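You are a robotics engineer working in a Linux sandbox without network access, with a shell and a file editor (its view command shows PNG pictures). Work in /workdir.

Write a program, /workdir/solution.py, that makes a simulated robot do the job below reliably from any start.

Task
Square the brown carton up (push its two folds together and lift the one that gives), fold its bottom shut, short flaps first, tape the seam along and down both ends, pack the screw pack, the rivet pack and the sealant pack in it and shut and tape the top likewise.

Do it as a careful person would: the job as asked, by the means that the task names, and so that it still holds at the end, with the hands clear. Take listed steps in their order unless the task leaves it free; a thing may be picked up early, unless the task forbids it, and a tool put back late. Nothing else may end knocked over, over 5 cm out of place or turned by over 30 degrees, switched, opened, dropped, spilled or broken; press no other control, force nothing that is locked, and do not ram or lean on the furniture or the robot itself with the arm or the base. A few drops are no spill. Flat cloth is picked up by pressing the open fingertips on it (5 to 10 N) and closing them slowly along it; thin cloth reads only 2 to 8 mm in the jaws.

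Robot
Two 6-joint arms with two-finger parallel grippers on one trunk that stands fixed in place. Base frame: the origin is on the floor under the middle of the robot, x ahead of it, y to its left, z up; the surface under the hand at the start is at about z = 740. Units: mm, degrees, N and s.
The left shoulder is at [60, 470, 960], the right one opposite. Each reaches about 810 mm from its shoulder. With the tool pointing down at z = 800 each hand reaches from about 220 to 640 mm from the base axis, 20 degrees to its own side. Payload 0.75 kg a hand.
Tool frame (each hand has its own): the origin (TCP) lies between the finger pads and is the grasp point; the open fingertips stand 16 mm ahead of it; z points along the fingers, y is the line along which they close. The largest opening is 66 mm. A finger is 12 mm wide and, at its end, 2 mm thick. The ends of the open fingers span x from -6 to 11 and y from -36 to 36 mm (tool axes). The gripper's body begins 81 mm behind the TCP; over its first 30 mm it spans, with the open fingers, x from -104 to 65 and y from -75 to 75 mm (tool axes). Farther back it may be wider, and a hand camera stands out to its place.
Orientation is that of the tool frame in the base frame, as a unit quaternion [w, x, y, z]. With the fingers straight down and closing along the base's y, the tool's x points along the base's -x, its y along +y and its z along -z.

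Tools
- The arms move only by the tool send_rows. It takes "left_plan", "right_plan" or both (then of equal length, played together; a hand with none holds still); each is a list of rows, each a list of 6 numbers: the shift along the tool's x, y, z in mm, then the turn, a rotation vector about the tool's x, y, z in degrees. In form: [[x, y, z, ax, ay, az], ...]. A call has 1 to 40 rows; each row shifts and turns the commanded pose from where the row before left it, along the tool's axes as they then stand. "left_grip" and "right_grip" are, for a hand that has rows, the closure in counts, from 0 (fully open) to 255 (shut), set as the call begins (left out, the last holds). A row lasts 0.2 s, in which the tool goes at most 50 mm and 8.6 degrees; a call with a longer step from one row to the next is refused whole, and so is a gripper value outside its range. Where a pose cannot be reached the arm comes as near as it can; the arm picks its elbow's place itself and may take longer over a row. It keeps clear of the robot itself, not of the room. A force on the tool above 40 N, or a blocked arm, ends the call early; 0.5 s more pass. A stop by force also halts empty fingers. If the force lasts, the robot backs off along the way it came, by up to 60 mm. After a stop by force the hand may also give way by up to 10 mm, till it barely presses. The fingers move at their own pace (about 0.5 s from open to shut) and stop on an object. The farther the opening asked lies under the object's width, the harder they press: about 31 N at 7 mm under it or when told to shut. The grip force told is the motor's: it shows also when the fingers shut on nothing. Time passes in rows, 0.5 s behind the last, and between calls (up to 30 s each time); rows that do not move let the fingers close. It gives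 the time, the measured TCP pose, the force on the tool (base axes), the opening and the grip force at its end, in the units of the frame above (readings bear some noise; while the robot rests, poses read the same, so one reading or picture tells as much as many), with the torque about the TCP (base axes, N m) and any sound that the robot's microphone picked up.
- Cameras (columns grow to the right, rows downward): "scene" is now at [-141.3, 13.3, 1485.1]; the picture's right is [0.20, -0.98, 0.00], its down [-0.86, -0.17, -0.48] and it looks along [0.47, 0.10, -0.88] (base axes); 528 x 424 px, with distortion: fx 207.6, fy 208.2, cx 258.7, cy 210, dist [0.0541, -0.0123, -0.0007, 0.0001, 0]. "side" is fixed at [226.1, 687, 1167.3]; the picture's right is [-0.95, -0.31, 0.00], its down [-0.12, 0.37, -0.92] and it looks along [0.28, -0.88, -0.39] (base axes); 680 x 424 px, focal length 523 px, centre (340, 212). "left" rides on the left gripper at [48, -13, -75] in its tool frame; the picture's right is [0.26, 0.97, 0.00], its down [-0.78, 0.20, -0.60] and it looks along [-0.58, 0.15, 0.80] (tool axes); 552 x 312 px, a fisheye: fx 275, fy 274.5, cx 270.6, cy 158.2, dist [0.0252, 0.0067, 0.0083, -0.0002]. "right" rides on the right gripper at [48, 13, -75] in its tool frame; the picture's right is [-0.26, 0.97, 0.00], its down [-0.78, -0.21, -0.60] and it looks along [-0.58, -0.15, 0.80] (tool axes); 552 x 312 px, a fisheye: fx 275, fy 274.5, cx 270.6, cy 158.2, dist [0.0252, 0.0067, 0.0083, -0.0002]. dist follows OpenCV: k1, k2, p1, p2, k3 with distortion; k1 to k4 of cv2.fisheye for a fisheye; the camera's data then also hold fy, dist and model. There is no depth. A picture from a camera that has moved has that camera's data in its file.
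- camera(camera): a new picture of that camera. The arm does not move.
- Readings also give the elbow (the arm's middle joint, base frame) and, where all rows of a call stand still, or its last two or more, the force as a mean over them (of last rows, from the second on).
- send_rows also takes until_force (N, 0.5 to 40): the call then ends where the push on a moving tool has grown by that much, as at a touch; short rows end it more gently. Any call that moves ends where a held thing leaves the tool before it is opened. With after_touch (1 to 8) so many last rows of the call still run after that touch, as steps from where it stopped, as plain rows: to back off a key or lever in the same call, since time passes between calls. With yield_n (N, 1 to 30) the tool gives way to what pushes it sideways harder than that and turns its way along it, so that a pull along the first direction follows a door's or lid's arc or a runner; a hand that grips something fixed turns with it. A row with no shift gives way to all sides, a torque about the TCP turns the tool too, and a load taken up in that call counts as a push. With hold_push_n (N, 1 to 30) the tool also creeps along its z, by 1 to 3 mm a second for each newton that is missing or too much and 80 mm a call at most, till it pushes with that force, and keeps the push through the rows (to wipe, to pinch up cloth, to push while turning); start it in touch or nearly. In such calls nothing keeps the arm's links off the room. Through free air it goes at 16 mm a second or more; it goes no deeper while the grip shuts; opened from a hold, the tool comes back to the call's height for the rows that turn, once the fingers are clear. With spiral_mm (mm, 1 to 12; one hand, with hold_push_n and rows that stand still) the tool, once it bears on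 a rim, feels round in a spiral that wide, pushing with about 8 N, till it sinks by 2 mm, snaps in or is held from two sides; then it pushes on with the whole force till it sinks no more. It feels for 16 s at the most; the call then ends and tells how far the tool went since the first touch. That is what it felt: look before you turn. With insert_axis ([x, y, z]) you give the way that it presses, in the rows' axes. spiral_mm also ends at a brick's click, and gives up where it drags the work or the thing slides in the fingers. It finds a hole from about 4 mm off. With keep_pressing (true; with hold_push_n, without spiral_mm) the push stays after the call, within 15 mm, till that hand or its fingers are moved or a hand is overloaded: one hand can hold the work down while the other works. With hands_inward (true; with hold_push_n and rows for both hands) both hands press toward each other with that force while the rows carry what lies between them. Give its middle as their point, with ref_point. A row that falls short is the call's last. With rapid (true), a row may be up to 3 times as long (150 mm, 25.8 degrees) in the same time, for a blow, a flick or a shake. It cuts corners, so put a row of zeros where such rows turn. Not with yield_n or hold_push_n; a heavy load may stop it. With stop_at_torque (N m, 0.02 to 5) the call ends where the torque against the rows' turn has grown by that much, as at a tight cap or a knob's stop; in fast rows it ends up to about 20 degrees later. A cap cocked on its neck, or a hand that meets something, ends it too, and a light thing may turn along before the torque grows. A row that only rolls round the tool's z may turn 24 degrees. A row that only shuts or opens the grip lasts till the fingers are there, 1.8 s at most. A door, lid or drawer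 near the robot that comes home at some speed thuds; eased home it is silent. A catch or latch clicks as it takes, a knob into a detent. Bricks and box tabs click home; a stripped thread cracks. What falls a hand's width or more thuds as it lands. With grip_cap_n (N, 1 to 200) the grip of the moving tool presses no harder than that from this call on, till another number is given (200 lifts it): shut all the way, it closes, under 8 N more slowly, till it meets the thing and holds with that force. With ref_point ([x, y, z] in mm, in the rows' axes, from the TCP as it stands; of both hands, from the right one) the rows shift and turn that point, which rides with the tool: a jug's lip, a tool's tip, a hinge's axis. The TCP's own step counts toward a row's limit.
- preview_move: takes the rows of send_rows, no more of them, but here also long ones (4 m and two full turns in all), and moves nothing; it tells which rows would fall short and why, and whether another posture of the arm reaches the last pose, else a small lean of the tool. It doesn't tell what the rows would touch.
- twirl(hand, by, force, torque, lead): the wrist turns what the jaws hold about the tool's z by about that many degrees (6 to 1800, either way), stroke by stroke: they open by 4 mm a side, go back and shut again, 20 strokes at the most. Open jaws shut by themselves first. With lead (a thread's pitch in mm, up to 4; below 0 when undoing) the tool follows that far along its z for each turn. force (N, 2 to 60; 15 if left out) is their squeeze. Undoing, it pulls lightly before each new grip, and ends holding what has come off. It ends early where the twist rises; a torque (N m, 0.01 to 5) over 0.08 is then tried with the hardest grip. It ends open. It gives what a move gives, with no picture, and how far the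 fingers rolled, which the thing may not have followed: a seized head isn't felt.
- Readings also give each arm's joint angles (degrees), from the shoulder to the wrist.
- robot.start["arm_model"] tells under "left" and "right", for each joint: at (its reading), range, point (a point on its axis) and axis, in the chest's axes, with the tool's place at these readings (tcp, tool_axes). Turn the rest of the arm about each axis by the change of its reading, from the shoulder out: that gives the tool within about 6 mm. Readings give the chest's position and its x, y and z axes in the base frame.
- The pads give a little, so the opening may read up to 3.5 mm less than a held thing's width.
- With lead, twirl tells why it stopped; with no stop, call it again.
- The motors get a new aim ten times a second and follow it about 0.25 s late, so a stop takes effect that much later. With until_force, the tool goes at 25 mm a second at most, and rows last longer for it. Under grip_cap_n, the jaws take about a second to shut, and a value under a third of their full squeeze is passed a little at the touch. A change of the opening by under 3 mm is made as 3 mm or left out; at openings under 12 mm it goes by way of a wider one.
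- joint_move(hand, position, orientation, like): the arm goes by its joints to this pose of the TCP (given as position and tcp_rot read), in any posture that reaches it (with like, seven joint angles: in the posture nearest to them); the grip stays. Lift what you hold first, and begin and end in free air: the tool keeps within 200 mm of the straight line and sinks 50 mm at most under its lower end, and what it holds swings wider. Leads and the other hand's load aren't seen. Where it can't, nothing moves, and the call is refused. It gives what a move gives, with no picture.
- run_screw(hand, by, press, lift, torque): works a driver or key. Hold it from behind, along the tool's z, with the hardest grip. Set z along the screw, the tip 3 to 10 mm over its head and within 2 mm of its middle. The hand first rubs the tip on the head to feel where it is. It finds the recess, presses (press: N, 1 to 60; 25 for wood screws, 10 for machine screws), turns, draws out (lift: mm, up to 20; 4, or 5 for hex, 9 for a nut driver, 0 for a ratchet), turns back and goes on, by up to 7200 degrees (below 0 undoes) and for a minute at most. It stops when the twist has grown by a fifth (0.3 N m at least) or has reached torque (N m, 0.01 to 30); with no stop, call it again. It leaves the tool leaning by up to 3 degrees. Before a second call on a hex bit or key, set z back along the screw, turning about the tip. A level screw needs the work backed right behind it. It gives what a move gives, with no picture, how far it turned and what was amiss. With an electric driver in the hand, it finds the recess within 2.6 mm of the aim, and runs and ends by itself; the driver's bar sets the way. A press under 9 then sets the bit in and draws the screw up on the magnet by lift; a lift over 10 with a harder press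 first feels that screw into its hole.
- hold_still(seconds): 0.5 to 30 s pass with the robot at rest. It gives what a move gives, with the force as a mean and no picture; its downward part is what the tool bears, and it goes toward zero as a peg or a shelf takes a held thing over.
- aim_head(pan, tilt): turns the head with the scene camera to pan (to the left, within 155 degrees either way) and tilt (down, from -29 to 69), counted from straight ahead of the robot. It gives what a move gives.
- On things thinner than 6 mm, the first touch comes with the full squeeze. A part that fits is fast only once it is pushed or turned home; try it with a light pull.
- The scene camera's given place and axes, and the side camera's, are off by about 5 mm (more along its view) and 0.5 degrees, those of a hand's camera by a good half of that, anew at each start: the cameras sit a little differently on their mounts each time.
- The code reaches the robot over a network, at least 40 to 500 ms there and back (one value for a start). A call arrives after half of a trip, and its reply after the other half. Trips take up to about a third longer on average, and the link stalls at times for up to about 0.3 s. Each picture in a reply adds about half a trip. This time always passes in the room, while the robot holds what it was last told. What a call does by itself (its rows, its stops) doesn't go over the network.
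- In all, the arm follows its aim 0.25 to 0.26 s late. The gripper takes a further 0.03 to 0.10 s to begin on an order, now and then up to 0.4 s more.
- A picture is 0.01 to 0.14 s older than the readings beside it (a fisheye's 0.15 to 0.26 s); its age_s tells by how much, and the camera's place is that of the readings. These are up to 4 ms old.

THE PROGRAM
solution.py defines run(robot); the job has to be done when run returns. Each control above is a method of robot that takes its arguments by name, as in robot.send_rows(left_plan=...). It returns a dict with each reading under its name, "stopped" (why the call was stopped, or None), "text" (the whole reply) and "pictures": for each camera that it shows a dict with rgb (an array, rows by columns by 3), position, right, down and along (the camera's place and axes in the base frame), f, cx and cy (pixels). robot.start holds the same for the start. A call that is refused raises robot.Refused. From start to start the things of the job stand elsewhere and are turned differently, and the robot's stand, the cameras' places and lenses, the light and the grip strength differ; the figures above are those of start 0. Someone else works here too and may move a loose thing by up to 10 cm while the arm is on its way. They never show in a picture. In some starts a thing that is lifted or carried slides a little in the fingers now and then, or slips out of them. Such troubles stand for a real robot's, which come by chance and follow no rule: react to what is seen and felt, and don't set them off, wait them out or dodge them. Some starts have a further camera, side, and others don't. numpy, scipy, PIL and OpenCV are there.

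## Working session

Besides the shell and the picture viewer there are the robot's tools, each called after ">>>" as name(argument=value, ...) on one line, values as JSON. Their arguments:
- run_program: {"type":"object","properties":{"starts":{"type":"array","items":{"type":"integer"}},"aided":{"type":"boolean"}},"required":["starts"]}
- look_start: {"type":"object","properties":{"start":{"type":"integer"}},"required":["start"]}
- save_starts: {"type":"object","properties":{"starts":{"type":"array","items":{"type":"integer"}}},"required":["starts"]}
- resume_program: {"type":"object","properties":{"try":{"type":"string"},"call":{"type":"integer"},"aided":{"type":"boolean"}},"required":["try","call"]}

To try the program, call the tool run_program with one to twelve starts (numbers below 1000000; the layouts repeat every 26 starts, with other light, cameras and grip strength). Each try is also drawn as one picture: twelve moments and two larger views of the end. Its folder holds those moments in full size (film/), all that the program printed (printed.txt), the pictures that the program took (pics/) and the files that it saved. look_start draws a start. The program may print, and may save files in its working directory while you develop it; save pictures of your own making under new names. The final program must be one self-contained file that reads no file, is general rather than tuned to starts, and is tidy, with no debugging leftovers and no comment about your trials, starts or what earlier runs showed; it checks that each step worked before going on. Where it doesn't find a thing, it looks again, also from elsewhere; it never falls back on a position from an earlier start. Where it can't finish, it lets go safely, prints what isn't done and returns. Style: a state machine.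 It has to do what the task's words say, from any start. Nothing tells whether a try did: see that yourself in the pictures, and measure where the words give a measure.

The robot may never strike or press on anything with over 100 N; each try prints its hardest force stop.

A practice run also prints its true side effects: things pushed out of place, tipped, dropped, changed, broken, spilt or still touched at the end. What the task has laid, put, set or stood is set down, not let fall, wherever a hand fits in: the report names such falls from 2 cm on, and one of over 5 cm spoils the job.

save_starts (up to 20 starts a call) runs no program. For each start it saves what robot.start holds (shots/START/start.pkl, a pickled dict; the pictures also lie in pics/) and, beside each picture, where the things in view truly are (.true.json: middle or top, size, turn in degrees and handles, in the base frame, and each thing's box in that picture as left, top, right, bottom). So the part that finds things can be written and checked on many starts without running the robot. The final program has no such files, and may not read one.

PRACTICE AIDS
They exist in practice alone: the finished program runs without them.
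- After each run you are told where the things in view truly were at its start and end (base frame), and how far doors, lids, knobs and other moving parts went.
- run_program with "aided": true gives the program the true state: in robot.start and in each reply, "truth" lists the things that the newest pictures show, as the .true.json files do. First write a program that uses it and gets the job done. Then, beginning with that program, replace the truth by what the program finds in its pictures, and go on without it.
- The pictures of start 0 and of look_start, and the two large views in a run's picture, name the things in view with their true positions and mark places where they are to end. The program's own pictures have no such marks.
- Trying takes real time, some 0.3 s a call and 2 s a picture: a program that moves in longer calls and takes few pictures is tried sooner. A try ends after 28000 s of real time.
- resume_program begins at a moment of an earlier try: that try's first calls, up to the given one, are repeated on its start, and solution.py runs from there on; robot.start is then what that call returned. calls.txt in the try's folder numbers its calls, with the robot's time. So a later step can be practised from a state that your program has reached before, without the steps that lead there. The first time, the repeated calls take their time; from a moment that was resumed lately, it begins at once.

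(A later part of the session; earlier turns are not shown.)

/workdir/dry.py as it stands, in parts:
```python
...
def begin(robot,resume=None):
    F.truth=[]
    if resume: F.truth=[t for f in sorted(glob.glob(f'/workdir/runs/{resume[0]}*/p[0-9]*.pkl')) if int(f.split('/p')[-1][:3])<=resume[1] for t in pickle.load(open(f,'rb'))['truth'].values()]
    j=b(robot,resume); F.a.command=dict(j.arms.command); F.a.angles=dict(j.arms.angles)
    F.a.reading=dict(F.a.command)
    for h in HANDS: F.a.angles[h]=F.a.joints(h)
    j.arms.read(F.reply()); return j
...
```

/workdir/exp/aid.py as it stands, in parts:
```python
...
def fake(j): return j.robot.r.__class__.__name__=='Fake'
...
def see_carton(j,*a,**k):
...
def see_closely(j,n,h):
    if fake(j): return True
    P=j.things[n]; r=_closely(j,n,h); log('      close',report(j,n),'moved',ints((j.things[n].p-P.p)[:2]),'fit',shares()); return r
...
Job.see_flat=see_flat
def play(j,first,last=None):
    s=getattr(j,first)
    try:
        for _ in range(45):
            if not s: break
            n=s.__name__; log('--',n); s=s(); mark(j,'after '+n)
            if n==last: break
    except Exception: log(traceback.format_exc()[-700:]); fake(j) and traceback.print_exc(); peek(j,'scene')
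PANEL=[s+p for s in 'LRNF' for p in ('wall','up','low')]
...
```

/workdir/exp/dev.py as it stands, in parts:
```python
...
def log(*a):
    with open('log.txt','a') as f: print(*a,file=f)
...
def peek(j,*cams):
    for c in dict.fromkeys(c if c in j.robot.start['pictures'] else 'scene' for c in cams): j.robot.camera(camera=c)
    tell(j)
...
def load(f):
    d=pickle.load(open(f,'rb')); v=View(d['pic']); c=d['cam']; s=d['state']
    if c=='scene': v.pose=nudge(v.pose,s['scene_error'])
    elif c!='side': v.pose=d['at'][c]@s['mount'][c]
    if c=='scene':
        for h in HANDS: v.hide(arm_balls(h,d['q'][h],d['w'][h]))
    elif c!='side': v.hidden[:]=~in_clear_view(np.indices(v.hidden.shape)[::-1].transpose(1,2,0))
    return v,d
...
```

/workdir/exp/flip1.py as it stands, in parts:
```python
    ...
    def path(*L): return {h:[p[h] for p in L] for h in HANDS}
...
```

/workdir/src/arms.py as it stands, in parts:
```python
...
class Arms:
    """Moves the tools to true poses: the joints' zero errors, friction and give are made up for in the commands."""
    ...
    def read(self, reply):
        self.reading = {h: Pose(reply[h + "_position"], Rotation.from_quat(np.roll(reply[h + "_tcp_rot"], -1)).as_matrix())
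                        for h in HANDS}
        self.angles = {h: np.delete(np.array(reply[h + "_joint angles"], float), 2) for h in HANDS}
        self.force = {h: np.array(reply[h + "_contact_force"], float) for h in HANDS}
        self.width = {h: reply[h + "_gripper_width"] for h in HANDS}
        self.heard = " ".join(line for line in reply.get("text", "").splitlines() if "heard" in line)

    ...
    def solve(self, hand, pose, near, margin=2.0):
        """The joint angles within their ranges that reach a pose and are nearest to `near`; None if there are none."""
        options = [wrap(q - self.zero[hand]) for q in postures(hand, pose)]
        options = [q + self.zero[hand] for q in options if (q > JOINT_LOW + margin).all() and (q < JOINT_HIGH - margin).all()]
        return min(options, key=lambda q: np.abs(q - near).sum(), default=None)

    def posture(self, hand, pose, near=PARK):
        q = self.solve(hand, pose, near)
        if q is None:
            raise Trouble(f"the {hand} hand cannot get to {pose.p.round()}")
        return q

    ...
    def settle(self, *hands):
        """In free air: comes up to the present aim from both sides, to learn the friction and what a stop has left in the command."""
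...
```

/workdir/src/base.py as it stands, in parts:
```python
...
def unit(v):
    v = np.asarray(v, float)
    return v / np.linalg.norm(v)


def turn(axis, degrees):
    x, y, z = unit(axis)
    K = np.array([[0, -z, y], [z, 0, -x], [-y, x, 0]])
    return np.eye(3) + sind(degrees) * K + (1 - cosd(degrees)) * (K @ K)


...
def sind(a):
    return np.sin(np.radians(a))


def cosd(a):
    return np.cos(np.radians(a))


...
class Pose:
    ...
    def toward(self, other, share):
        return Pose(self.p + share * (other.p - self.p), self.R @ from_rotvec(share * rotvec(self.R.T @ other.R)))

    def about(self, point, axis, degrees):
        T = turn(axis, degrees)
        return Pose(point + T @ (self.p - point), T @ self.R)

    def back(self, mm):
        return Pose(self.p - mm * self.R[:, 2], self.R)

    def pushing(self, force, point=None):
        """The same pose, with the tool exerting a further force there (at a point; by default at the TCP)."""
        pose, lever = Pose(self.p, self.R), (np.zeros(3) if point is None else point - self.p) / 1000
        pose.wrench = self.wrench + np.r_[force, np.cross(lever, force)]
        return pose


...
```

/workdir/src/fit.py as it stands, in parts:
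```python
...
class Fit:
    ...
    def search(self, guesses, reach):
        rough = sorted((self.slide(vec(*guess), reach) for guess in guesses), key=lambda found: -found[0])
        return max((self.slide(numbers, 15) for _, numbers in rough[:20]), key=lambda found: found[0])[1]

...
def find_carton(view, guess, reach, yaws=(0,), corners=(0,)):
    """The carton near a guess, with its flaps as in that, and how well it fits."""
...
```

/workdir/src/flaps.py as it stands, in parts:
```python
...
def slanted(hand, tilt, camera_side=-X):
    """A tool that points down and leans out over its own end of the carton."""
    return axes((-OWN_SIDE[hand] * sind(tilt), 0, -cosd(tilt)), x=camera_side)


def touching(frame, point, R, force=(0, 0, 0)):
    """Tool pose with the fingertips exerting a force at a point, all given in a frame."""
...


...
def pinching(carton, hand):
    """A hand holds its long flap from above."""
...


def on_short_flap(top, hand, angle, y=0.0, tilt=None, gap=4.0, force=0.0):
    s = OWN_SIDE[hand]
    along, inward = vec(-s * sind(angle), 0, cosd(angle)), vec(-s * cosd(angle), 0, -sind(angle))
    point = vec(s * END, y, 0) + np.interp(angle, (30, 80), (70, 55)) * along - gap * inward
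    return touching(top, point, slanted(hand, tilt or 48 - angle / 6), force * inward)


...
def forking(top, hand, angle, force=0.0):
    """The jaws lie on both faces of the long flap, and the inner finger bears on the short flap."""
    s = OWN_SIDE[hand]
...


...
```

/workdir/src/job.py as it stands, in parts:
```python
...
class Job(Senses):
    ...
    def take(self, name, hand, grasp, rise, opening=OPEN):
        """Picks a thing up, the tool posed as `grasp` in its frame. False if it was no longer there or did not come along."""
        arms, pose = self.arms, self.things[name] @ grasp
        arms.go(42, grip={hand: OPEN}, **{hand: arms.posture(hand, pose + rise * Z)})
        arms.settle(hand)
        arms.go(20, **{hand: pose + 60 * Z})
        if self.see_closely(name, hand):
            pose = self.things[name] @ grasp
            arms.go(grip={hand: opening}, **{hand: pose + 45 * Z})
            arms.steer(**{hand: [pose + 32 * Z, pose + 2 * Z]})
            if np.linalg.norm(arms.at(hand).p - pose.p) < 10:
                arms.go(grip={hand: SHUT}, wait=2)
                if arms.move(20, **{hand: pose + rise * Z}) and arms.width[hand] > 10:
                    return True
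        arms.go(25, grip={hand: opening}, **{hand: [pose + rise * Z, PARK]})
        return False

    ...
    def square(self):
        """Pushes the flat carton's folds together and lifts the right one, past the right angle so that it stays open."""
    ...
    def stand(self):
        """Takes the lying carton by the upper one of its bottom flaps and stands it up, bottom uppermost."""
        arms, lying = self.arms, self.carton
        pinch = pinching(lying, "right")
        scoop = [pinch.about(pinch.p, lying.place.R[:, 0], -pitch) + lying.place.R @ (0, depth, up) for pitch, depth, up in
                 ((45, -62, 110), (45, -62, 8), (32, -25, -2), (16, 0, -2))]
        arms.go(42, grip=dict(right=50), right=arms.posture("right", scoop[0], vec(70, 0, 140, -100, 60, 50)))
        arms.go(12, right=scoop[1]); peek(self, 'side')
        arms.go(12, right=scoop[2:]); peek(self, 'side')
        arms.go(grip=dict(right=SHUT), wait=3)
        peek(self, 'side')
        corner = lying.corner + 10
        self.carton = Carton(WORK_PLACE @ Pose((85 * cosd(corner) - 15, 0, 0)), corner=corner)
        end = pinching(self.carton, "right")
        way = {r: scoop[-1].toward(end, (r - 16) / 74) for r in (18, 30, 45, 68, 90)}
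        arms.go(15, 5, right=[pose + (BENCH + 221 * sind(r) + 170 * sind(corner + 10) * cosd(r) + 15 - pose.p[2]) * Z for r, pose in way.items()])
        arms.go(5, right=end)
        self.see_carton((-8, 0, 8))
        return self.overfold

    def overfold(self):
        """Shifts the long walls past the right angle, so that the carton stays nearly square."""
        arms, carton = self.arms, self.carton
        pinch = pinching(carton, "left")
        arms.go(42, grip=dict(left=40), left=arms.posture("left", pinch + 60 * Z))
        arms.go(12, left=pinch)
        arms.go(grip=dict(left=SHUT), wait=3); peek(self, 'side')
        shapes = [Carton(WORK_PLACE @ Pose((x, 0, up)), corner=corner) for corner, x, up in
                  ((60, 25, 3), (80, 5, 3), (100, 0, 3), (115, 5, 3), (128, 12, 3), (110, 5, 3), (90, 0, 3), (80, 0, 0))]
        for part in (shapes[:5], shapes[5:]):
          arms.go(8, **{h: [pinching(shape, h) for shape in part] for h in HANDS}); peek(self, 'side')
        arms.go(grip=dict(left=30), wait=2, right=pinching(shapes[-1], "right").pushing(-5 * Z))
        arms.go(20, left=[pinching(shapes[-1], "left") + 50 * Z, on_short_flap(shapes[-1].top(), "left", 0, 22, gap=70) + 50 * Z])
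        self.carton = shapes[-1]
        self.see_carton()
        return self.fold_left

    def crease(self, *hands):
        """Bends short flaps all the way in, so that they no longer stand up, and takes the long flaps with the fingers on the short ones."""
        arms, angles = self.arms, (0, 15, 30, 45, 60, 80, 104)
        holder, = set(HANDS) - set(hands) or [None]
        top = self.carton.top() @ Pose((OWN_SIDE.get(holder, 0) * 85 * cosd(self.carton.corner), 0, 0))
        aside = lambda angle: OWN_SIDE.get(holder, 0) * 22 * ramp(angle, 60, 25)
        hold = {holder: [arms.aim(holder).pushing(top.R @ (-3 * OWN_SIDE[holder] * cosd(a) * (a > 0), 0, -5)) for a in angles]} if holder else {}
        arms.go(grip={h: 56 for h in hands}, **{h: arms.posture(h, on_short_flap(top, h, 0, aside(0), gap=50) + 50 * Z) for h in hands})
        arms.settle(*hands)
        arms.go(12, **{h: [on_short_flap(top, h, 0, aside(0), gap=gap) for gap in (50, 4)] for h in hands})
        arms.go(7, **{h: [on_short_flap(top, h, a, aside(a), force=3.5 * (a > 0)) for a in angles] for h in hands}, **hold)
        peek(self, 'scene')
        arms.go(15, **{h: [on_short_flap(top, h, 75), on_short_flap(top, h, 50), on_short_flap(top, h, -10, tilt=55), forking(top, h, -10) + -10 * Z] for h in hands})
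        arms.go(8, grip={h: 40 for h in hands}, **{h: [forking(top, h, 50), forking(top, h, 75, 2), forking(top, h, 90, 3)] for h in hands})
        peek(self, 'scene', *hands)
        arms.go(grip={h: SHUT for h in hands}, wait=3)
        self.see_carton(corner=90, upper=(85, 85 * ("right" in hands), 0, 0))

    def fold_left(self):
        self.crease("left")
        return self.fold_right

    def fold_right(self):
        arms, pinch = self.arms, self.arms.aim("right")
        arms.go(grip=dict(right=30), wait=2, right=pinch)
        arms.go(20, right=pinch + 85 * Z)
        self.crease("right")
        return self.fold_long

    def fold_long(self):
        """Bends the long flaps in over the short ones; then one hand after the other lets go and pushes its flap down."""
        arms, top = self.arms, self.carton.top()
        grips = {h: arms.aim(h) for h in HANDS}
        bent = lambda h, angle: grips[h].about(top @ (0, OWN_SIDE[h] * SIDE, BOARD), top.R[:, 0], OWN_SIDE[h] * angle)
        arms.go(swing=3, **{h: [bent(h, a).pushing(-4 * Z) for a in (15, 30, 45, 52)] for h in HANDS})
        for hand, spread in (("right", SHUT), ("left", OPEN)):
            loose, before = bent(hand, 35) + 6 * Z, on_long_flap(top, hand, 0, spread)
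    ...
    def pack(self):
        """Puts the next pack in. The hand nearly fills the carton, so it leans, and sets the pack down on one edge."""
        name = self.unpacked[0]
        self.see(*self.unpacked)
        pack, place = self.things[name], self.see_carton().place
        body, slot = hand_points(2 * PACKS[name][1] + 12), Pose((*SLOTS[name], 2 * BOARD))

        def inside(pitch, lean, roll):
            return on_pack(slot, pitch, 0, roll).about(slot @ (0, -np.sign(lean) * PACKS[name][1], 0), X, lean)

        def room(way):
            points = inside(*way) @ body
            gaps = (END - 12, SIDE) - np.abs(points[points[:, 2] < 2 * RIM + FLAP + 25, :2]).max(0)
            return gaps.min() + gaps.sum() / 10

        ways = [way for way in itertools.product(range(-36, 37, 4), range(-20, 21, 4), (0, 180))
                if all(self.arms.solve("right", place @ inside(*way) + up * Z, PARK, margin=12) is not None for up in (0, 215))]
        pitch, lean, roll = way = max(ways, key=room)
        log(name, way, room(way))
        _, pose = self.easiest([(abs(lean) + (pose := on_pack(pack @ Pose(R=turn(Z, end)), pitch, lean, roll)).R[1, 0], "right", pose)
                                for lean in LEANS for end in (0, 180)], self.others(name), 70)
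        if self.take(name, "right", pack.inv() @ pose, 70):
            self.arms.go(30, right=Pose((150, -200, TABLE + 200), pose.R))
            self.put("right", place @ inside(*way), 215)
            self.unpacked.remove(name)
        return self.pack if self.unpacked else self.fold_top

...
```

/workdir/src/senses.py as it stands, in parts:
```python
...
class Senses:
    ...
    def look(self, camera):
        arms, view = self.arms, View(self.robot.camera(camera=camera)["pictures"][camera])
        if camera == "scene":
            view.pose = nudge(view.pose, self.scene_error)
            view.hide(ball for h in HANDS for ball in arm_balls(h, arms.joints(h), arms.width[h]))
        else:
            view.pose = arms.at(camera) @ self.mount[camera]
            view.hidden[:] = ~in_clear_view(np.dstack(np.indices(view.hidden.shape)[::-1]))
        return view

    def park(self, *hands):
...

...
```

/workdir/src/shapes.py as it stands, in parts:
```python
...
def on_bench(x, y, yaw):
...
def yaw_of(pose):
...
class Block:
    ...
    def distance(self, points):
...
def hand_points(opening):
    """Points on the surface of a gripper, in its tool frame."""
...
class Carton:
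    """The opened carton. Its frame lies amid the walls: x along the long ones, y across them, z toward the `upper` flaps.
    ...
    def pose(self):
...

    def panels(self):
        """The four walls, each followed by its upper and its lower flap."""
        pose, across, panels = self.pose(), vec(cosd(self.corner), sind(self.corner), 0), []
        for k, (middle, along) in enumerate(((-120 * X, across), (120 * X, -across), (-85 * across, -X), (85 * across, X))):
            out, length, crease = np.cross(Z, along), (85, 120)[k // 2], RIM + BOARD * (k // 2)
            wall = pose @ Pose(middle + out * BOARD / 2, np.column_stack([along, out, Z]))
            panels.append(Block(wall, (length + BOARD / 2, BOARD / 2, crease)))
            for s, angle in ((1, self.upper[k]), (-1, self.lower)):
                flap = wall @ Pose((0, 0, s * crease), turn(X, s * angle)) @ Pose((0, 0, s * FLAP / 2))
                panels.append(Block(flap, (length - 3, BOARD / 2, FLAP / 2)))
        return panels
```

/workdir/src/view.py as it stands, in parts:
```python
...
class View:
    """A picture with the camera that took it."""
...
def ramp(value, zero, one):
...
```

View /workdir/v/a.png

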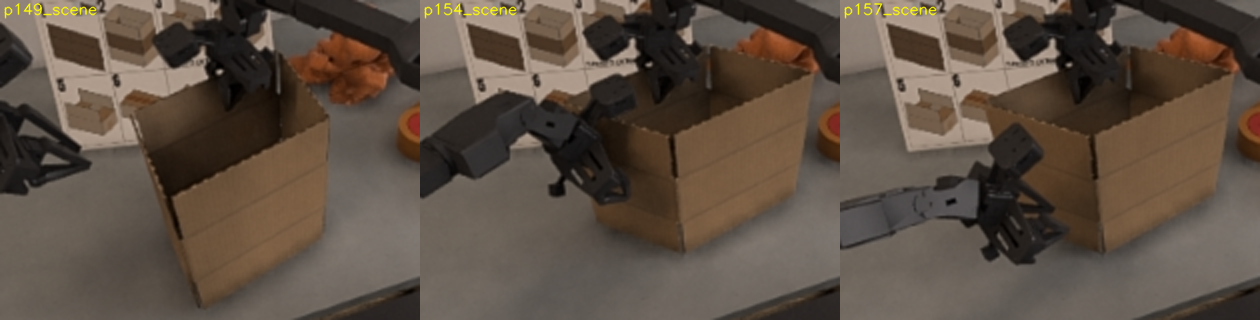

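```bash
cd /workdir; cat > /tmp/t.py <<'E'
import sys; sys.path.insert(0,'/workdir/exp')
from dev import *
v,d=load('/workdir/runs/066_start33/p254_scene.pkl'); g=d['state']['carton']
for reach,yaws in ((40,(-4,0,4)),(130,range(-24,25,6))):
    c,s=find_carton(v,g,reach,yaws,(-8,0,8)); print(g.corner,g.place.p,c.place.p,yaw_of(c.place),c.corner,s)
class R: start=pickle.load(open('/workdir/shots/23/start.pkl','rb'))
a=Arms(R)
for dx,dy,yaw in ((0,0,-80),(15,15,-76),(-15,-15,-84),(15,-15,-76),(-15,15,-84)):
  o=''
  for swing in (0,-15,-25,15,25):
    lying=Carton(on_bench(432+dx,-110+dy,yaw)@Pose((85*cosd(27),0,0)),1,27); pinch=pinching(lying,'right')
    s0=pinch.about(pinch.p,lying.place.R[:,0],-16); corner=37; C=Carton(WORK_PLACE@Pose((85*cosd(corner)-15,0,0)),corner=corner); end=pinching(C,'right')
    q=a.solve('right',s0,vec(70,0,140,-100,60,50)); Q=[]
    for r in range(16,91,2):
        p=s0.toward(end,(r-16)/74); p=p+(BENCH+221*sind(r)+170*sind(corner+10)*cosd(r)+15-p.p[2])*Z; p=p.about(p.p,Z,swing*np.interp(r,(0,18,60,90),(0,1,1,0)))
        n=a.solve('right',p,q); q=q if n is None else n; Q.append(q)
    Q=np.array(Q); o+=f' | {swing}: J5>{Q[:,4].min():.0f} J4 {Q[0,3]:.0f}..{Q[-1,3]:.0f} r{16+2*np.abs(Q[:,4]).argmin()}'
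  print(o)
E
python3 /tmp/t.py; cat exp/geo.py | head -40
```

```text
36.92526425783162 [ 423.7 -196.1  740. ] [ 420.4 -214.7  740. ] -75.98104040750283 48.525925140789106 0.8538011695906432
36.92526425783162 [ 423.7 -196.1  740. ] [ 420.5 -214.6  740. ] -75.99589016440937 48.54361487090419 0.8488372093023255
 | 0: J5>6 J4 -160..10 r36 | -15: J5>25 J4 -129..10 r38 | -25: J5>36 J4 -114..10 r42 | 15: J5>-82 J4 165..-170 r34 | 25: J5>-82 J4 143..-170 r34
 | 0: J5>-48 J4 8..10 r36 | -15: J5>-52 J4 40..10 r38 | -25: J5>-56 J4 57..10 r40 | 15: J5>-82 J4 -25..-170 r34 | 25: J5>-82 J4 -44..-170 r34
 | 0: J5>11 J4 -146..10 r36 | -15: J5>30 J4 -118..10 r40 | -25: J5>41 J4 -104..10 r44 | 15: J5>-82 J4 -3..-170 r34 | 25: J5>-82 J4 152..-170 r34
 | 0: J5>-82 J4 -2..-170 r34 | -15: J5>-51 J4 32..10 r36 | -25: J5>-55 J4 50..10 r38 | 15: J5>-82 J4 -34..-170 r36 | 25: J5>-82 J4 -53..-170 r36
 | 0: J5>15 J4 -137..10 r36 | -15: J5>32 J4 -112..10 r42 | -25: J5>43 J4 -100..10 r46 | 15: J5>-82 J4 -171..-170 r34 | 25: J5>-82 J4 165..-170 r34
# offline geometry: hand and carton models, clearances, drawing
import sys; sys.path.insert(0,'/workdir/exp')
from dev import *
import itertools
def hexa(a,b):
    "two rectangles (z,x0,x1,y0,y1)"
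    return np.array([(x,y,r[0]) for r in (a,b) for x in r[1:3] for y in r[3:5]],float)
def boxp(P,h): return P@(np.array([(x,y,z) for z in(-1,1) for x in(-1,1) for y in(-1,1)])*vec(*h))
EDGES=[(i,k) for i in range(8) for k in range(i) if bin(i^k).count('1')==1]
def hand_parts(hand,w):
    P={}; g=w/2
    for s,n in((1,'+'),(-1,'-')):
        r=[(16,-2,10,s*g,s*(g+2)),(-21,-14,17,s*(g+3.7),s*(g+15.5)),(-72,-24,26,s*(g+8),s*(g+34))]
        P['tip'+n]=hexa(r[0],r[1]); P['fing'+n]=hexa(r[1],r[2])
    P['rail']=hexa((-77,-30,30,-62,62),(-98,-32,32,-62,62))
    P['motor']=hexa((-98,-36,20,-22,22),(-135,-36,20,-22,22))
    P['d405']=boxp(Pose((-87.4,0,-115),turn(Y,25)),(21,21,13))
    P['arm405']=hexa((-112,-70,-36,-15,15),(-140,-80,-36,-15,15))
    P['eye']=boxp(MOUNT[hand]@Pose((0,0,-10)),(12,12,10))
    P['wrist']=hexa((-135,-25,25,-28,28),(-215,-25,25,-28,28))
    return P
def cloud(c,n=5):
    t=np.linspace(0,1,n); W=np.array([[(a if i&4 else 1-a)*(b if i&2 else 1-b)*(d if i&1 else 1-d) for i in range(8)] for a in t for b in t for d in t]); return W@c
def carton_parts(B,th=90,**fl):
    "B: centre of tube; x along long wall, y to the top flaps, z front->back wall. fl: lb rb fb Kb lt rt ft Kt flap angles"
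    e=vec(cosd(th),0,sind(th)); n=vec(sind(th),0,-cosd(th)); P={}
    for k,c,al,out,L,piv in(('f',-85*e,X,-Z,120,50.4),('K',85*e,X,Z,120,50.4),('l',-120*X,e,-n,85,46.8),('r',120*X,e,n,85,46.8)):
        W=Pose(c+1.8*out,np.column_stack([np.cross(Y,out),Y,out])); P[k+'w']=(B@W,vec(L,piv,1.8))
        for s,m in((-1,'b'),(1,'t')):
            P[k+m]=(B@W@Pose((0,s*piv,0),turn(X,-s*fl.get(k+m,0)))@Pose((0,s*43,0)),vec(L-3,43,1.8))
    return P
def sdf(pts,box):
    d=np.abs(box[0].inv()@pts)-box[1]; return np.linalg.norm(np.maximum(d,0),axis=1)+np.minimum(d.max(1),0)
def clear(hand,T,w,parts,lim=12,skip=()):
    o=[]
    for n,c in hand_parts(hand,w).items():
        if n.rstrip('+-') in skip: continue
        p=T@cloud(c,7); d,k=min([(sdf(p,b).min(),k) for k,b in parts.items()]+[(p[:,2].min()-740,'bench'),(sdf(p,(Pose((-300,0,800)),vec(500,900,33))).min(),'table')])
        if d<lim: o.append(f'{n}/{k}:{d:.0f}')
    return ' '.join(o)
```

```bash
cd /workdir; cat > /tmp/t.py <<'E'
import sys; sys.path.insert(0,'/workdir/exp')
from dev import *
class R: start=pickle.load(open('/workdir/shots/23/start.pkl','rb'))
a=Arms(R)
for x,tilt in ((25,10),(-10,10),(-30,10),(-10,5),(-30,5),(-10,0)):
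  o=f'{x} {tilt}'
  pin=lambda c:c.pose()@Pose(vec(85*cosd(c.corner)+x,85*sind(c.corner)+1.8,RIM+36),slanted('right',tilt,X))
  for dx,dy,yaw in ((0,0,-80),(15,15,-76),(-15,-15,-84),(15,-15,-76),(-15,15,-84)):
    lying=Carton(on_bench(432+dx,-110+dy,yaw)@Pose((85*cosd(27),0,0)),1,27); pinch=pin(lying)
    s0=pinch.about(pinch.p,lying.place.R[:,0],-16); corner=37; C=Carton(WORK_PLACE@Pose((85*cosd(corner)-15,0,0)),corner=corner); end=pin(C)
    q=a.solve('right',s0,vec(70,0,140,-100,60,50)); Q=[q]
    for r in range(16,91,2):
        p=s0.toward(end,(r-16)/74); p=p+(BENCH+221*sind(r)+170*sind(corner+10)*cosd(r)+15-p.p[2])*Z
        n=a.solve('right',p,q); q=q if n is None else n; Q.append(q)
    Q=np.array(Q); o+=f' | J5>{Q[:,4].min():.0f} J4 {Q[0,3]:.0f} tab {ROBOT_TABLE.distance(s0@hand_points(50)):.0f}'
  print(o)
E
python3 /tmp/t.py
```

```text
25 10 | J5>6 J4 -164 tab 13 | J5>-77 J4 6 tab 24 | J5>11 J4 -153 tab 6 | J5>-82 J4 -1 tab 24 | J5>15 J4 -146 tab 6
-10 10 | J5>12 J4 -155 tab 13 | J5>7 J4 -165 tab 20 | J5>17 J4 -144 tab 5 | J5>4 J4 -171 tab 20 | J5>20 J4 -138 tab 5
-30 10 | J5>15 J4 -150 tab 12 | J5>10 J4 -160 tab 18 | J5>20 J4 -140 tab 4 | J5>7 J4 -166 tab 18 | J5>23 J4 -135 tab 4
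-10 5 | J5>20 J4 -145 tab 12 | J5>15 J4 -155 tab 18 | J5>25 J4 -135 tab 6 | J5>12 J4 -161 tab 18 | J5>28 J4 -129 tab 6
-30 5 | J5>23 J4 -141 tab 11 | J5>18 J4 -150 tab 18 | J5>28 J4 -131 tab 4 | J5>15 J4 -156 tab 18 | J5>30 J4 -126 tab 4
-10 0 | J5>28 J4 -136 tab 12 | J5>22 J4 -146 tab 18 | J5>33 J4 -126 tab 6 | J5>19 J4 -152 tab 18 | J5>35 J4 -121 tab 6
```

```bash
cd /workdir; cat > ed.py <<'E'
# small helpers for editing the sources
import re
def sub(f,a,b,n=1):
    p=f'/workdir/{f}' if '/' in f else f'/workdir/src/{f}.py'; s=open(p).read(); assert s.count(a)>=1 and (n==0 or s.count(a)==n),(f,s.count(a),a[:60]); open(p,'w').write(s.replace(a,b))
def put(f,name,text):
    "replaces a function or method (with what follows it up to the next def on its level) by text"
    p=f'/workdir/src/{f}.py'; s=open(p).read(); m=re.search(rf'^( *)def {name}\(',s,re.M); ind=len(m.group(1))
    e=re.compile(rf'\n+(?= {{0,{ind}}}\S)|\n*\Z').search(s,m.end())
    open(p,'w').write(s[:m.start()]+text.strip('\n')+s[e.start():] if text.strip() else s[:m.start()].rstrip('\n')+s[e.start():])
E
python3 - <<'E'
from ed import *
put('flaps','pinching','''
def pinching(carton):
    """The right hand holds the far flap from above."""
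    return carton.pose() @ Pose(85 * carton.across() + (-10, BOARD / 2, RIM + 36), slanted("right", 0, X))


def on_left_wall(carton, gap=0.0):
    wall = carton.top() @ Pose(-120 * X, turn(Z, carton.corner - 90))
    return touching(wall, vec(-BOARD - 4 - gap, -40, -20), turn(Z, 45 - carton.corner / 2) @ slanted("left", 60))
''')
sub('shapes','''    def panels(self):''','''    def across(self):
        return vec(cosd(self.corner), sind(self.corner), 0)

    def panels(self):''')
sub('shapes',"self.pose(), vec(cosd(self.corner), sind(self.corner), 0), []","self.pose(), self.across(), []")
sub('job','pinching(lying, "right")','pinching(lying)')
sub('job','''Carton(WORK_PLACE @ Pose((85 * cosd(corner) - 15, 0, 0)), corner=corner)
        end = pinching(self.carton, "right")''','''Carton(WORK_PLACE, corner=corner)
        end = pinching(self.carton)''')
sub('job','''        arms.go(5, right=end)
        self.see_carton((-8, 0, 8))
''','''        self.let_go(end)
        self.see_carton((-8, 0, 8))
''')
put('job','overfold','''
    def let_go(self, pinch):
        self.arms.go(5, right=pinch)
        self.arms.go(grip=dict(right=40), wait=2)
        self.arms.go(20, right=pinch + 90 * Z)
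        self.arms.go(42, left=PARK, right=PARK)

    def overfold(self):
        """Shifts the far wall past the right angle while the left hand stops the rest, so that the carton stays square."""
        arms, carton = self.arms, self.carton
        pinch = pinching(carton)
        arms.go(42, grip=dict(left=SHUT, right=40), left=arms.posture("left", on_left_wall(carton, 70) + 60 * Z), right=arms.posture("right", pinch + 100 * Z))
        arms.settle(*HANDS)
        arms.go(15, left=on_left_wall(carton, 15), right=pinch)
        arms.go(grip=dict(right=SHUT), wait=3)
        shapes = [Carton(WORK_PLACE + 2 * Z, corner=corner) for corner in (*np.linspace(carton.corner, 138, 6), 120, 100, 88)]
        for part in (shapes[:6], shapes[6:]):
          arms.go(8, left=[on_left_wall(shape) for shape in part], right=[pinching(shape) for shape in part]); peek(self, 'side')
        arms.go(15, left=on_left_wall(shapes[-1], 70) + 30 * Z)
        self.let_go(pinching(shapes[-1]) + -2 * Z)
        self.see_carton((-16, -8, 0, 8), place=WORK_PLACE, corner=88)
        return self.fold_short
''')
put('job','crease','''
    def fold_short(self):
        """Bends the short flaps all the way in, so that they no longer stand up, and takes the long flaps with the fingers on the short ones."""
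        arms, top = self.arms, self.carton.top()
        arms.go(grip={h: 56 for h in HANDS}, **{h: arms.posture(h, on_short_flap(top, h, 0, gap=50) + 50 * Z) for h in HANDS})
        arms.settle(*HANDS)
        arms.go(12, **{h: [on_short_flap(top, h, 0, gap=gap) for gap in (50, 12)] for h in HANDS})
        for part in ((0, 15), (30, 45), (60, 80, 104)):
          arms.go(7, **{h: [on_short_flap(top, h, a, force=3.5 * (a > 0)) for a in part] for h in HANDS}); peek(self, 'side')
        arms.go(15, **{h: [on_short_flap(top, h, 75), on_short_flap(top, h, 50), on_short_flap(top, h, -10, tilt=55), forking(top, h, -10) + -10 * Z] for h in HANDS})
        peek(self, 'side')
        arms.go(8, grip={h: 40 for h in HANDS}, **{h: [forking(top, h, 50), forking(top, h, 75, 2), forking(top, h, 90, 3)] for h in HANDS})
        arms.go(grip={h: SHUT for h in HANDS}, wait=3)
        self.see_carton(corner=90, upper=(85, 85, 0, 0))
        return self.fold_long
''')
put('job','fold_left',''); put('job','fold_right',''); put('job','fold_top','')
sub('job','else self.fold_top','else self.fold_short')
sub('flaps','angle, y=0.0, tilt=None','angle, tilt=None'); sub('flaps','vec(s * END, y, 0)','s * END * X')
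sub('senses','''        arms, view = self.arms, View(self.robot.camera''','''        if camera != "scene":
            self.arms.read(self.robot.hold_still(seconds=0.5))
        arms, view = self.arms, View(self.robot.camera''')
sub('job','''        arms.go(20, **{hand: pose + 60 * Z})
        if self.see_closely(name, hand):
            pose = self.things[name] @ grasp
            arms.go(grip={hand: opening}, **{hand: pose + 45 * Z})
''','''        arms.go(20, **{hand: pose + 70 * Z + 35 * unit(pose.R[:, 0] * (1, 1, 0))})
        if self.see_closely(name, hand):
            pose = self.things[name] @ grasp
            arms.go(15, grip={hand: opening}, **{hand: pose + 45 * Z})
            self.see_closely(name, hand)
''')
sub('exp/aid.py',"def play(j,first,last=None):","def resettle(j): j.arms.unsettled=set(HANDS); j.arms.friction={h:FRICTION for h in HANDS}; j.park(*HANDS)\ndef play(j,first,last=None):")
E
cat > solution.py <<'E'
import sys; sys.path.insert(0,'/workdir/exp')
from aid import *
def run(robot):
    j=begin(robot,('066_start26',126)); resettle(j)
    play(j,'stand','fold_long')
E
timeout 200 ./dry.py -v 2>&1 | cut -c1-150 | sed -n '7,26p;/!!/p;$p'
```

```text
    ~~~~~~~^^^^^^^^^^^^^^^^^^^^^^^^^^^^^^^^^^^^^^^^^^^^^^^^^^^^^^^^^^^^^^^^^^^^^^^^^^^^^^^^^^^^^^^^^^^^
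  File "/workdir/src/arms.py", line 140, in go
    if not self.move(*limits, **more):
           ~~~~~~~~~^^^^^^^^^^^^^^^^^
  File "/workdir/exp/dev.py", line 28, in _logged
    P=a.robot; P.ex=[]; ok=_move(a,*p,**k); o=f"#{P.n} t{P.clock:.0f}"
                           ~~~~~^^^^^^^^^^
  File "/workdir/src/arms.py", line 114, in move
    lines, ends = self.plan({h: p if isinstance(p, list) else [p] for h, p in paths.items()}, step, swing, trim or {})
                  ~~~~~~~~~^^^^^^^^^^^^^^^^^^^^^^^^^^^^^^^^^^^^^^^^^^^^^^^^^^^^^^^^^^^^^^^^^^^^^^^^^^^^^^^^^^^^^^^^^^^
  File "/workdir/src/arms.py", line 102, in plan
    for h, rows in self.leg(now, goals, step, swing).items():
                   ~~~~~~~~^^^^^^^^^^^^^^^^^^^^^^^^^
  File "/workdir/src/arms.py", line 84, in leg
    raise Trouble(f"the {h} hand cannot get to {goal.p.round()}")
dev.Trouble: the left hand cannot get to [338. -40. 916.]
t1 l [ 370 474 1182] [ 0 -17 86 -2 94 -1] |J5|>94 r [ 374 -470 1186] [ -0 -17 85 0 93 -1] |J5|>93
t2 l [ 379 474 1182] [ 0 -16 85 -2 93 -2] |J5|>93 r [ 382 -470 1182] [ -0 -15 85 0 92 -2] |J5|>92
t4 l [ 370 470 1182] [ 1 -17 86 -1 94 -1] |J5|>90 r [ 373 -466 1183] [ 0 -17 86 1 93 -1] |J5|>89
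t9 r [ 316 -263 928] [ 54 -15 146 -66 28 5] |J5|>28
t11 !! right table 10 lowest 791
t13 !! right table 8 lowest 775
t15 !! right table 8 lowest 776
dry ok, time 38
```

```bash
cd /workdir; python3 - <<'E'
from ed import *
sub('flaps','@ slanted("left", 60))','@ slanted("left", 80))')
sub('job','on_left_wall(carton, 70) + 60 * Z), right','on_left_wall(carton, 70) + 60 * Z, WRIST_UP), right')
sub('exp/aid.py',"fake(j) and traceback.print_exc()","fake(j) and print('!! FAILED',traceback.format_exc()[-300:])")
sub('exp/aid.py',"log(traceback.format_exc()[-700:])","log(*[l.strip()[-60:] for l in traceback.format_exc().split('\\n') if 'src/' in l][:3]); log('!!',traceback.format_exc().split('\\n')[-2])")
E
timeout 200 ./dry.py -v 2>&1 | cut -c1-150 | sed -n '13,31p;/FAIL/p;$p'
```

```text
t23 r [ 476 -183 962] [ 34 29 67 1 81 -72] |J5|>81
t25 r [ 477 -184 1054] [ 34 30 47 1 100 -72] |J5|>85
t29 l [ 373 471 1176] [ 1 -16 86 -1 93 -1] |J5|>93 r [ 378 -468 1176] [ 0 -16 86 1 93 -1] |J5|>93
t36 l [384 71 975] [ 29 28 101 -88 -73 50] |J5|>2 r [ 476 -183 1064] [ 34 31 44 1 102 -72] |J5|>93
t38 l [350 28 917] [ 37 35 103 -79 -69 40] |J5|>69 r [ 475 -182 965] [ 34 29 67 1 81 -72] |J5|>81
t40 r [ 475 -182 965] [ 34 29 67 1 81 -72] |J5|>81
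t45 l [335 -54 928] [ 67 31 109 22 -45 -15] |J5|>45 r [447 -51 973] [ 47 48 31 1 98 -59] |J5|>82
t48 l [321 -19 927] [ 53 28 117 -32 -51 17] |J5|>45 r [ 493 -110 971] [ 39 45 37 1 95 -67] |J5|>95
t50 l [305 51 953] [ 48 16 131 -38 -55 18] |J5|>52
t50 r [ 493 -110 969] [ 39 45 38 1 94 -67] |J5|>94
t52 r [ 493 -110 969] [ 39 45 38 1 94 -67] |J5|>94
!! FAILED , in plan
!! FAILED , in plan
    for h, rows in self.leg(now, goals, step, swing).items():
                   ~~~~~~~~^^^^^^^^^^^^^^^^^^^^^^^^^
  File "/workdir/src/arms.py", line 84, in leg
    raise Trouble(f"the {h} hand cannot get to {goal.p.round()}")
dev.Trouble: the right hand cannot get to [ 492. -116. 1049.]

dry ok, time 52
dry ok, time 52
```

```bash
cd /workdir; python3 - <<'E'
from ed import *
sub('flaps','def pinching(carton):','def pinching(carton, tilt=25):'); sub('flaps','slanted("right", 0, X))','slanted("right", tilt, X))')
sub('job','pinching(lying)','pinching(lying, 0)'); sub('job','end = pinching(self.carton)','end = pinching(self.carton, 0)')
sub('job','Carton(WORK_PLACE, corner=corner)','Carton(WORK_PLACE @ Pose(20 * X), corner=corner)')
sub('job','right=pinch + 90 * Z)','right=pinch.back(95))'); sub('job','pinch + 100 * Z','pinch.back(110)')
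E
timeout 200 ./dry.py -v 2>&1 | cut -c1-150 | sed -n '16,29p;/!!/p;$p'
```

```text
t11 !! right table 10 lowest 791
t13 !! right table 8 lowest 775
t15 !! right table 8 lowest 776
t36 l [389 51 975] [ 31 30 97 -87 -72 52] |J5|>2 r [ 495 -247 1064] [ 17 23 62 26 92 -88] |J5|>92
t39 l [355 8 918] [ 38 37 99 -79 -67 42] |J5|>67 r [ 482 -203 963] [ 22 25 78 27 73 -90] |J5|>73
t40 r [ 482 -203 963] [ 22 25 78 27 73 -90] |J5|>73
t45 l [335 -54 928] [ 67 31 109 22 -45 -15] |J5|>45 r [448 -53 973] [ 39 35 60 25 73 -71] |J5|>73
t48 l [321 -19 927] [ 53 28 117 -32 -51 17] |J5|>45 r [ 493 -111 970] [ 31 36 58 26 77 -79] |J5|>74
t50 l [305 51 953] [ 48 16 131 -38 -55 18] |J5|>52
t51 r [ 493 -111 968] [ 31 36 58 26 77 -79] |J5|>77
t52 r [ 493 -111 968] [ 31 36 58 26 77 -79] |J5|>77
t54 r [ 503 -150 1056] [ 27 34 44 26 93 -76] |J5|>80
t59 l [ 374 472 1178] [ 0 -16 86 -1 93 -2] |J5|>2 r [ 377 -469 1176] [ 0 -16 86 0 93 -1] |J5|>93
t62 l [ 361 30 1064] [ 49 7 94 33 37 -47] |J5|>37 r [ 462 -322 1053] [ 0 15 84 47 92 72] |J5|>92
t65 l [ 371 -8 1017] [ 51 16 91 35 31 -50] |J5|>30 r [ 451 -285 1004] [ 5 16 93 48 82 69] |J5|>82
t67 l [ 374 -37 1018] [ 53 21 82 28 35 -41] |J5|>31 r [ 439 -251 1004] [11 15 94 47 79 72] |J5|>79
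t69 l [382 -66 996] [ 55 30 69 19 42 -32] |J5|>36 r [ 432 -225 983] [16 15 95 43 73 76] |J5|>73
dry ok, time 111
```

>>> resume_program(try="066_start26", call=126, aided=true)

```text
start 26: the program ran to its end; ended at 331 s after 45 calls; force stops 0; side effects: parcel screws is still touched; parcel rivets is still touched; parcel sealant is still touched; picture: runs/067_start26/film.png
truly, at the start (base frame, mm): brown carton middle [480.0, -120.0, 742.0], turned -119.0 degrees; screw pack middle [335.0, 146.0, 760.0], turned -3.0 degrees; brown carton inside top [441.0, -99.0, 828.0], turned -119.0 degrees; rivet pack middle [428.0, 231.0, 758.0], turned -87.0 degrees; sealant pack middle [552.0, 128.0, 757.0], turned -63.0 degrees; brown carton back bottom flap middle [316.0, -225.0, 752.0], turned to 0.0 degrees (shut 90.0, open 0.0); brown carton front bottom flap middle [398.0, -76.0, 742.0], turned to 0.0 degrees (shut 90.0, open 0.0); brown carton left bottom flap middle [418.0, -47.0, 749.0], turned to 0.0 degrees (shut 90.0, open 0.0); brown carton right bottom flap middle [303.0, -257.0, 745.0], turned to -0.0 degrees (shut 90.0, open 0.0); brown carton back wall middle [399.0, -270.0, 752.0], turned to 178.0 degrees (shut 90.0, open 0.0); brown carton left wall middle [497.0, -90.0, 749.0], turned to 2.0 degrees (shut 90.0, open 0.0); brown carton back top flap middle [481.0, -315.0, 752.0], turned to 0.0 degrees (shut 90.0, open 0.0); brown carton front top flap middle [562.0, -165.0, 742.0], turned to 0.0 degrees (shut 90.0, open 0.0); brown carton left top flap middle [576.0, -133.0, 749.0], turned to 0.0 degrees (shut 90.0, open 0.0)
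truly, at the end (base frame, mm): brown carton middle [349.0, -198.0, 876.0], turned -8.0 degrees; screw pack middle [88.0, -85.0, 853.0], turned -91.0 degrees; brown carton inside top [361.0, -112.0, 921.0], turned -8.0 degrees; rivet pack middle [88.0, 10.0, 851.0], turned -90.0 degrees; sealant pack middle [96.0, 101.0, 850.0], turned -90.0 degrees; brown carton left bottom flap middle [292.0, -120.0, 966.0], turned to 1.3 degrees (shut 90.0, open 0.0); brown carton right bottom flap middle [531.0, -156.0, 966.0], turned to 0.9 degrees (shut 90.0, open 0.0); brown carton right wall middle [531.0, -157.0, 876.0], turned to 51.6 degrees (shut 90.0, open 0.0); brown carton left wall middle [291.0, -119.0, 876.0], turned to 51.6 degrees (shut 90.0, open 0.0); brown carton front bottom flap middle [349.0, -199.0, 970.0], turned to -1.4 degrees (shut 90.0, open 0.0); brown carton back bottom flap middle [473.0, -77.0, 970.0], turned to -1.1 degrees (shut 90.0, open 0.0); brown carton back wall middle [473.0, -78.0, 876.0], turned to 128.4 degrees (shut 90.0, open 0.0); brown carton right top flap middle [531.0, -157.0, 787.0], turned to 0.3 degrees (shut 90.0, open 0.0); brown carton left top flap middle [291.0, -119.0, 787.0], turned to -0.3 degrees (shut 90.0, open 0.0); brown carton back top flap middle [473.0, -78.0, 783.0], turned to 0.7 degrees (shut 90.0, open 0.0); brown carton front top flap middle [349.0, -199.0, 783.0], turned to -0.9 degrees (shut 90.0, open 0.0)
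truly, parts that move: brown carton back bottom flap turns from 90 (shut) to 0 (open) degrees: 0 at the start, -8.5 to 0.4 on the way, -1.1 at the end; brown carton front bottom flap turns from 90 (shut) to 0 (open) degrees: 0 at the start, -1.4 to 1 on the way, -1.4 at the end; brown carton left bottom flap turns from 90 (shut) to 0 (open) degrees: 0 at the start, 0 to 5 on the way, 1.3 at the end; brown carton right bottom flap turns from 90 (shut) to 0 (open) degrees: -0 at the start, -0 to 5.3 on the way, 0.9 at the end; brown carton back wall turns from 90 (shut) to 0 (open) degrees: 178 at the start, 52.2 to 178 on the way, 128.4 at the end; brown carton left wall turns from 90 (shut) to 0 (open) degrees: 2 at the start, 2 to 127.8 on the way, 51.6 at the end; brown carton back top flap turns from 90 (shut) to 0 (open) degrees: 0 at the start, 0 to 1.3 on the way, 0.7 at the end; brown carton front top flap turns from 90 (shut) to 0 (open) degrees: 0 at the start, -2.8 to 1.4 on the way, -0.9 at the end
```

```bash
cd /workdir; cat > lg.sh <<'E'
#!/bin/bash
# lg.sh RUN from-pattern [to-pattern]: part of a run's log
sed -n "/$2/,/${3:-^NEVER}/p" $(ls -d /workdir/runs/$1*/ | tail -1)log.txt | sed 's/ *\[gun[^]]*t0\]//; s/^  */ /; s/== checkpoint/==/' | grep -v "^ truth@[0-9]*:$" | cut -c1-${W:-200}
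E
chmod +x lg.sh; ./lg.sh 067 "-- stand"
```

```text
-- stand
#130 t251 R[328 -269 933] e[3 2 3] a1 F[1 1 3] w50
#131 t254 R[325 -270 828] e[1 1 0] a1 F[0 2 3] w50
 truth@132: [carton 439 -100 742 y-78 t0] lw=26
#133 t256 R[384 -255 818] e[-1 3 0] a0 F[-2 -2 4] w50
 truth@134: [carton 439 -100 742 y-78 t0] lw=26
#135 t258 R[386 -256 818] e[0 2 0] a0 F[-2 -1 0] w3
 truth@136: Kbf=-8 [carton 438 -94 750 y-80 t4] lw=19
#137 t265 R[479 -207 977] e[-1 1 1] a0 F[-7 -4 -4] w2
#138 t266 R[482 -207 962] e[2 1 3] a1 F[2 1 1] w2
#139 t268 R[482 -207 961] e[1 1 2] a1 F[2 1 1] w40
#140 t269 R[479 -208 1058] e[-1 0 3] a0 F[-8 -5 -4] w40
#141 t273 L[370 469 1177] e[-4 -1 2] a0 F[-2 0 0] w46 R[375 -468 1175] e[2 2 0] a1 F[5 0 4] w40
 truth@142: [carton 336 -144 876 y-74 t90] rw=48
 carton [413 -182] y-74 c49 moved [16 -7 1] fit 0.86 err [1 2 0 2]
== 143 after stand
-- overfold
#144 t282 L[378 36 970] e[-1 -1 1] a0 F[0 0 1] w0 R[501 -253 1060] e[0 0 1] a0 F[-8 -3 -3] w40
#145 t284 L[358 -14 911] e[2 -1 2] a0 F[-3 5 3] w0 R[490 -207 963] e[1 1 3] a1 F[1 -1 3] w40
#146 t286 R[489 -206 961] e[0 2 2] a0 F[-3 -2 3] w3
#147 t291 L[341 -52 912] e[-3 -3 1] a1 F[-3 5 2] w0 R[458 -67 961] e[11 -8 0] a1 F[11 4 2] w3
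 truth@148: [carton 358 -214 877 y-76 t90] lw=128 rw=128
#149 t295 L[334 -16 908] e[-1 0 -3] a0 F[1 -3 -2] w0 R[490 -111 960] e[-2 5 -1] a1 F[9 7 3] w2
 truth@150: [carton 327 -156 876 y-74 t90] lw=85 rw=85
#151 t297 L[319 52 939] e[0 0 -2] a0 F[3 -4 -4] w0
#152 t298 R[490 -111 960] e[-2 4 1] a1 F[7 7 6] w2
#153 t299 R[491 -115 958] e[-1 1 -1] a1 F[4 2 1] w40
#154 t300 R[504 -157 1044] e[1 -2 -2] a0 F[-3 -1 -4] w40
#155 t306 L[373 470 1176] e[-1 0 1] a1 F[0 0 -3] w0 R[373 -471 1175] e[-1 -1 0] a0 F[4 0 4] w40
 truth@156: [carton 327 -156 876 y-74 t90] rw=85
 carton [410 -140] y-75 c85 moved [-4 1 0] fit 0.87 err [1 0 -1 0]
== 157 after overfold
-- fold_short
#158 t311 L[361 35 1056] e[-1 0 0] a0 F[1 -1 3] w56 R[461 -321 1053] e[1 -2 1] a1 F[-6 0 -2] w55
#159 t314 L[373 -1 1008] e[2 1 1] a1 F[-4 4 -1] w56 R[451 -282 999] e[1 1 -3] a1 F[6 0 0] w55
#160 t316 L[378 -29 1006] e[-1 -1 1] a1 F[-5 8 0] w56 R[441 -252 999] e[-1 5 -2] a1 F[6 1 0] w55
 truth@161: [carton 329 -159 876 y-46 t90] lbf=5 lw=61 rbf=5 rw=61
#162 t318 L[386 -57 984] e[-1 0 -2] a0 F[-5 8 -2] w56 R[433 -224 981] e[-1 4 -1] a1 F[4 0 2] w55
 truth@163: [carton 347 -168 876 y-17 t90] lw=40 rw=40
#164 t321 L[393 -68 931] e[2 2 2] a0 F[-6 9 4] w56 R[436 -216 936] e[5 -1 10] a2 F[0 -2 15] w55
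 truth@165: [carton 346 -175 876 y-10 t90] ftf=-3 lw=35 rw=35
#166 t325 L[291 -29 978] e[2 0 1] a1 F[3 -4 0] w56 R[532 -256 974] e[0 0 2] a0 F[-9 -1 -2] w55
 truth@167: [carton 354 -207 876 y-13 t90] lw=54 rw=54
#168 t328 L[303 -80 941] e[0 -1 -2] a0 F[-2 2 3] w40 R[520 -208 936] e[2 -3 -2] a1 F[2 0 2] w40
#169 t330 L[304 -80 939] e[1 0 -4] a1 F[-1 3 1] w0 R[517 -205 933] e[0 -1 -5] a1 F[-1 -1 3] w0
 truth@170: [carton 349 -198 876 y-8 t90] lw=52 rw=52
File "/workdir/src/job.py", line 171, in fold_short File "/workdir/src/senses.py", line 66, in see_carton
!! dev.Trouble: the carton is not as it should be
 truth@171: [carton 349 -198 876 y-8 t90] lw=52 rw=52
```

```bash
cd /workdir
python3 - <<'E'
from ed import *
put('flaps','pinching','''
def pinching(carton, x=25, tilt=20):
    """The right hand holds the far flap from above."""
    return carton.pose() @ Pose(85 * carton.across() + (x, BOARD / 2, RIM + 36), slanted("right", tilt, X))
''')
put('flaps','on_left_wall','''
def on_left_wall(carton, gap=0.0):
    wall = carton.top() @ Pose(-120 * X, turn(Z, carton.corner - 90))
    return touching(wall, vec(-BOARD - 2 - gap, -40, -20), turn(Z, 45 - carton.corner / 2) @ slanted("left", 80))
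''')
sub('job','pinching(lying, 0)','pinching(lying, -10, 0)'); sub('job','pinching(self.carton, 0)','pinching(self.carton, -10, 0)')
sub('flaps','angle, tilt=None','angle, y=0.0, tilt=None'); sub('flaps','s * END * X','vec(s * END, y, 0)')
put('job','let_go','')
sub('job','''        self.let_go(end)
''','''        arms.go(5, right=end)
        arms.go(grip=dict(right=40), wait=2)
        arms.go(30, right=[end.back(95), PARK])
''')
sub('job','138, 6), 120, 100, 88)]','136, 6), 120, 100, 80)]')
sub('job','''        arms.go(15, left=on_left_wall(shapes[-1], 70) + 30 * Z)
        self.let_go(pinching(shapes[-1]) + -2 * Z)
        self.see_carton((-16, -8, 0, 8), place=WORK_PLACE, corner=88)
        return self.fold_short
''','''        arms.go(20, left=on_left_wall(shapes[-1], 90) + 60 * Z, right=(pinching(shapes[-1]) + -2 * Z).pushing(-5 * Z))
        self.see_carton((-8, 0, 8), place=WORK_PLACE, corner=80)
        return self.fold_left
''')
put('job','fold_short','''
    def crease(self, *hands):
        """Bends short flaps all the way in, so that they no longer stand up, and takes the long flaps with the fingers on the short ones.

        One hand alone pushes close to the wall that the other holds, so as not to push the walls askew."""
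        arms, angles = self.arms, (0, 15, 30, 45, 60, 80, 104)
        holder, = set(HANDS) - set(hands) or [None]
        top = self.carton.top() @ Pose(OWN_SIDE.get(holder, 0) * 85 * (self.carton.across() - Y))
        aside = lambda angle: dict(left=-22, right=39).get(holder, 0) * ramp(angle, 70, 25)
        hold = {holder: [arms.aim(holder).pushing(top.R @ (-4 * OWN_SIDE[holder] * cosd(a) * (a > 0), 0, -5)) for a in angles]} if holder else {}
        arms.go(grip={h: 56 for h in hands}, **{h: arms.posture(h, on_short_flap(top, h, 0, aside(0), gap=60) + 50 * Z) for h in hands})
        arms.settle(*hands)
        arms.go(12, **{h: [on_short_flap(top, h, 0, aside(0), gap=gap) for gap in (50, 4)] for h in hands})
        for part in (slice(0, 2), slice(2, 4), slice(4, 7)):
          arms.go(7, **{h: [on_short_flap(top, h, a, aside(a), force=3.5 * (a > 0)) for a in angles][part] for h in hands}, **{h: v[part] for h, v in hold.items()}); peek(self, 'side')
        arms.go(15, **{h: [on_short_flap(top, h, 75), on_short_flap(top, h, 50), on_short_flap(top, h, -10, tilt=55), forking(top, h, -10) + -10 * Z] for h in hands})
        arms.go(8, grip={h: 40 for h in hands}, **{h: [forking(top, h, 50), forking(top, h, 75, 2), forking(top, h, 90, 3)] for h in hands})
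        arms.go(grip={h: SHUT for h in hands}, wait=3)
        self.see_carton(corner=90, upper=(85, 85 * ("right" in hands), 0, 0))

    def fold_left(self):
        self.crease("left")
        return self.fold_right

    def fold_right(self):
        arms, pinch = self.arms, self.arms.aim("right")
        arms.go(grip=dict(right=30), wait=2, right=pinch)
        arms.go(20, right=pinch.back(95))
        self.crease("right")
        return self.fold_long

    def fold_top(self):
        self.see_carton()
        self.crease(*HANDS)
        return self.fold_long
''')
sub('job','else self.fold_short','else self.fold_top')
E
cat > solution.py <<'E'
import sys; sys.path.insert(0,'/workdir/exp')
from aid import *
def run(robot):
    j=begin(robot,('067_start26',143))
    play(j,'overfold','fold_long')
E
timeout 200 ./dry.py 2>&1 | cut -c1-150
```

```text
dry ok, time 99
```

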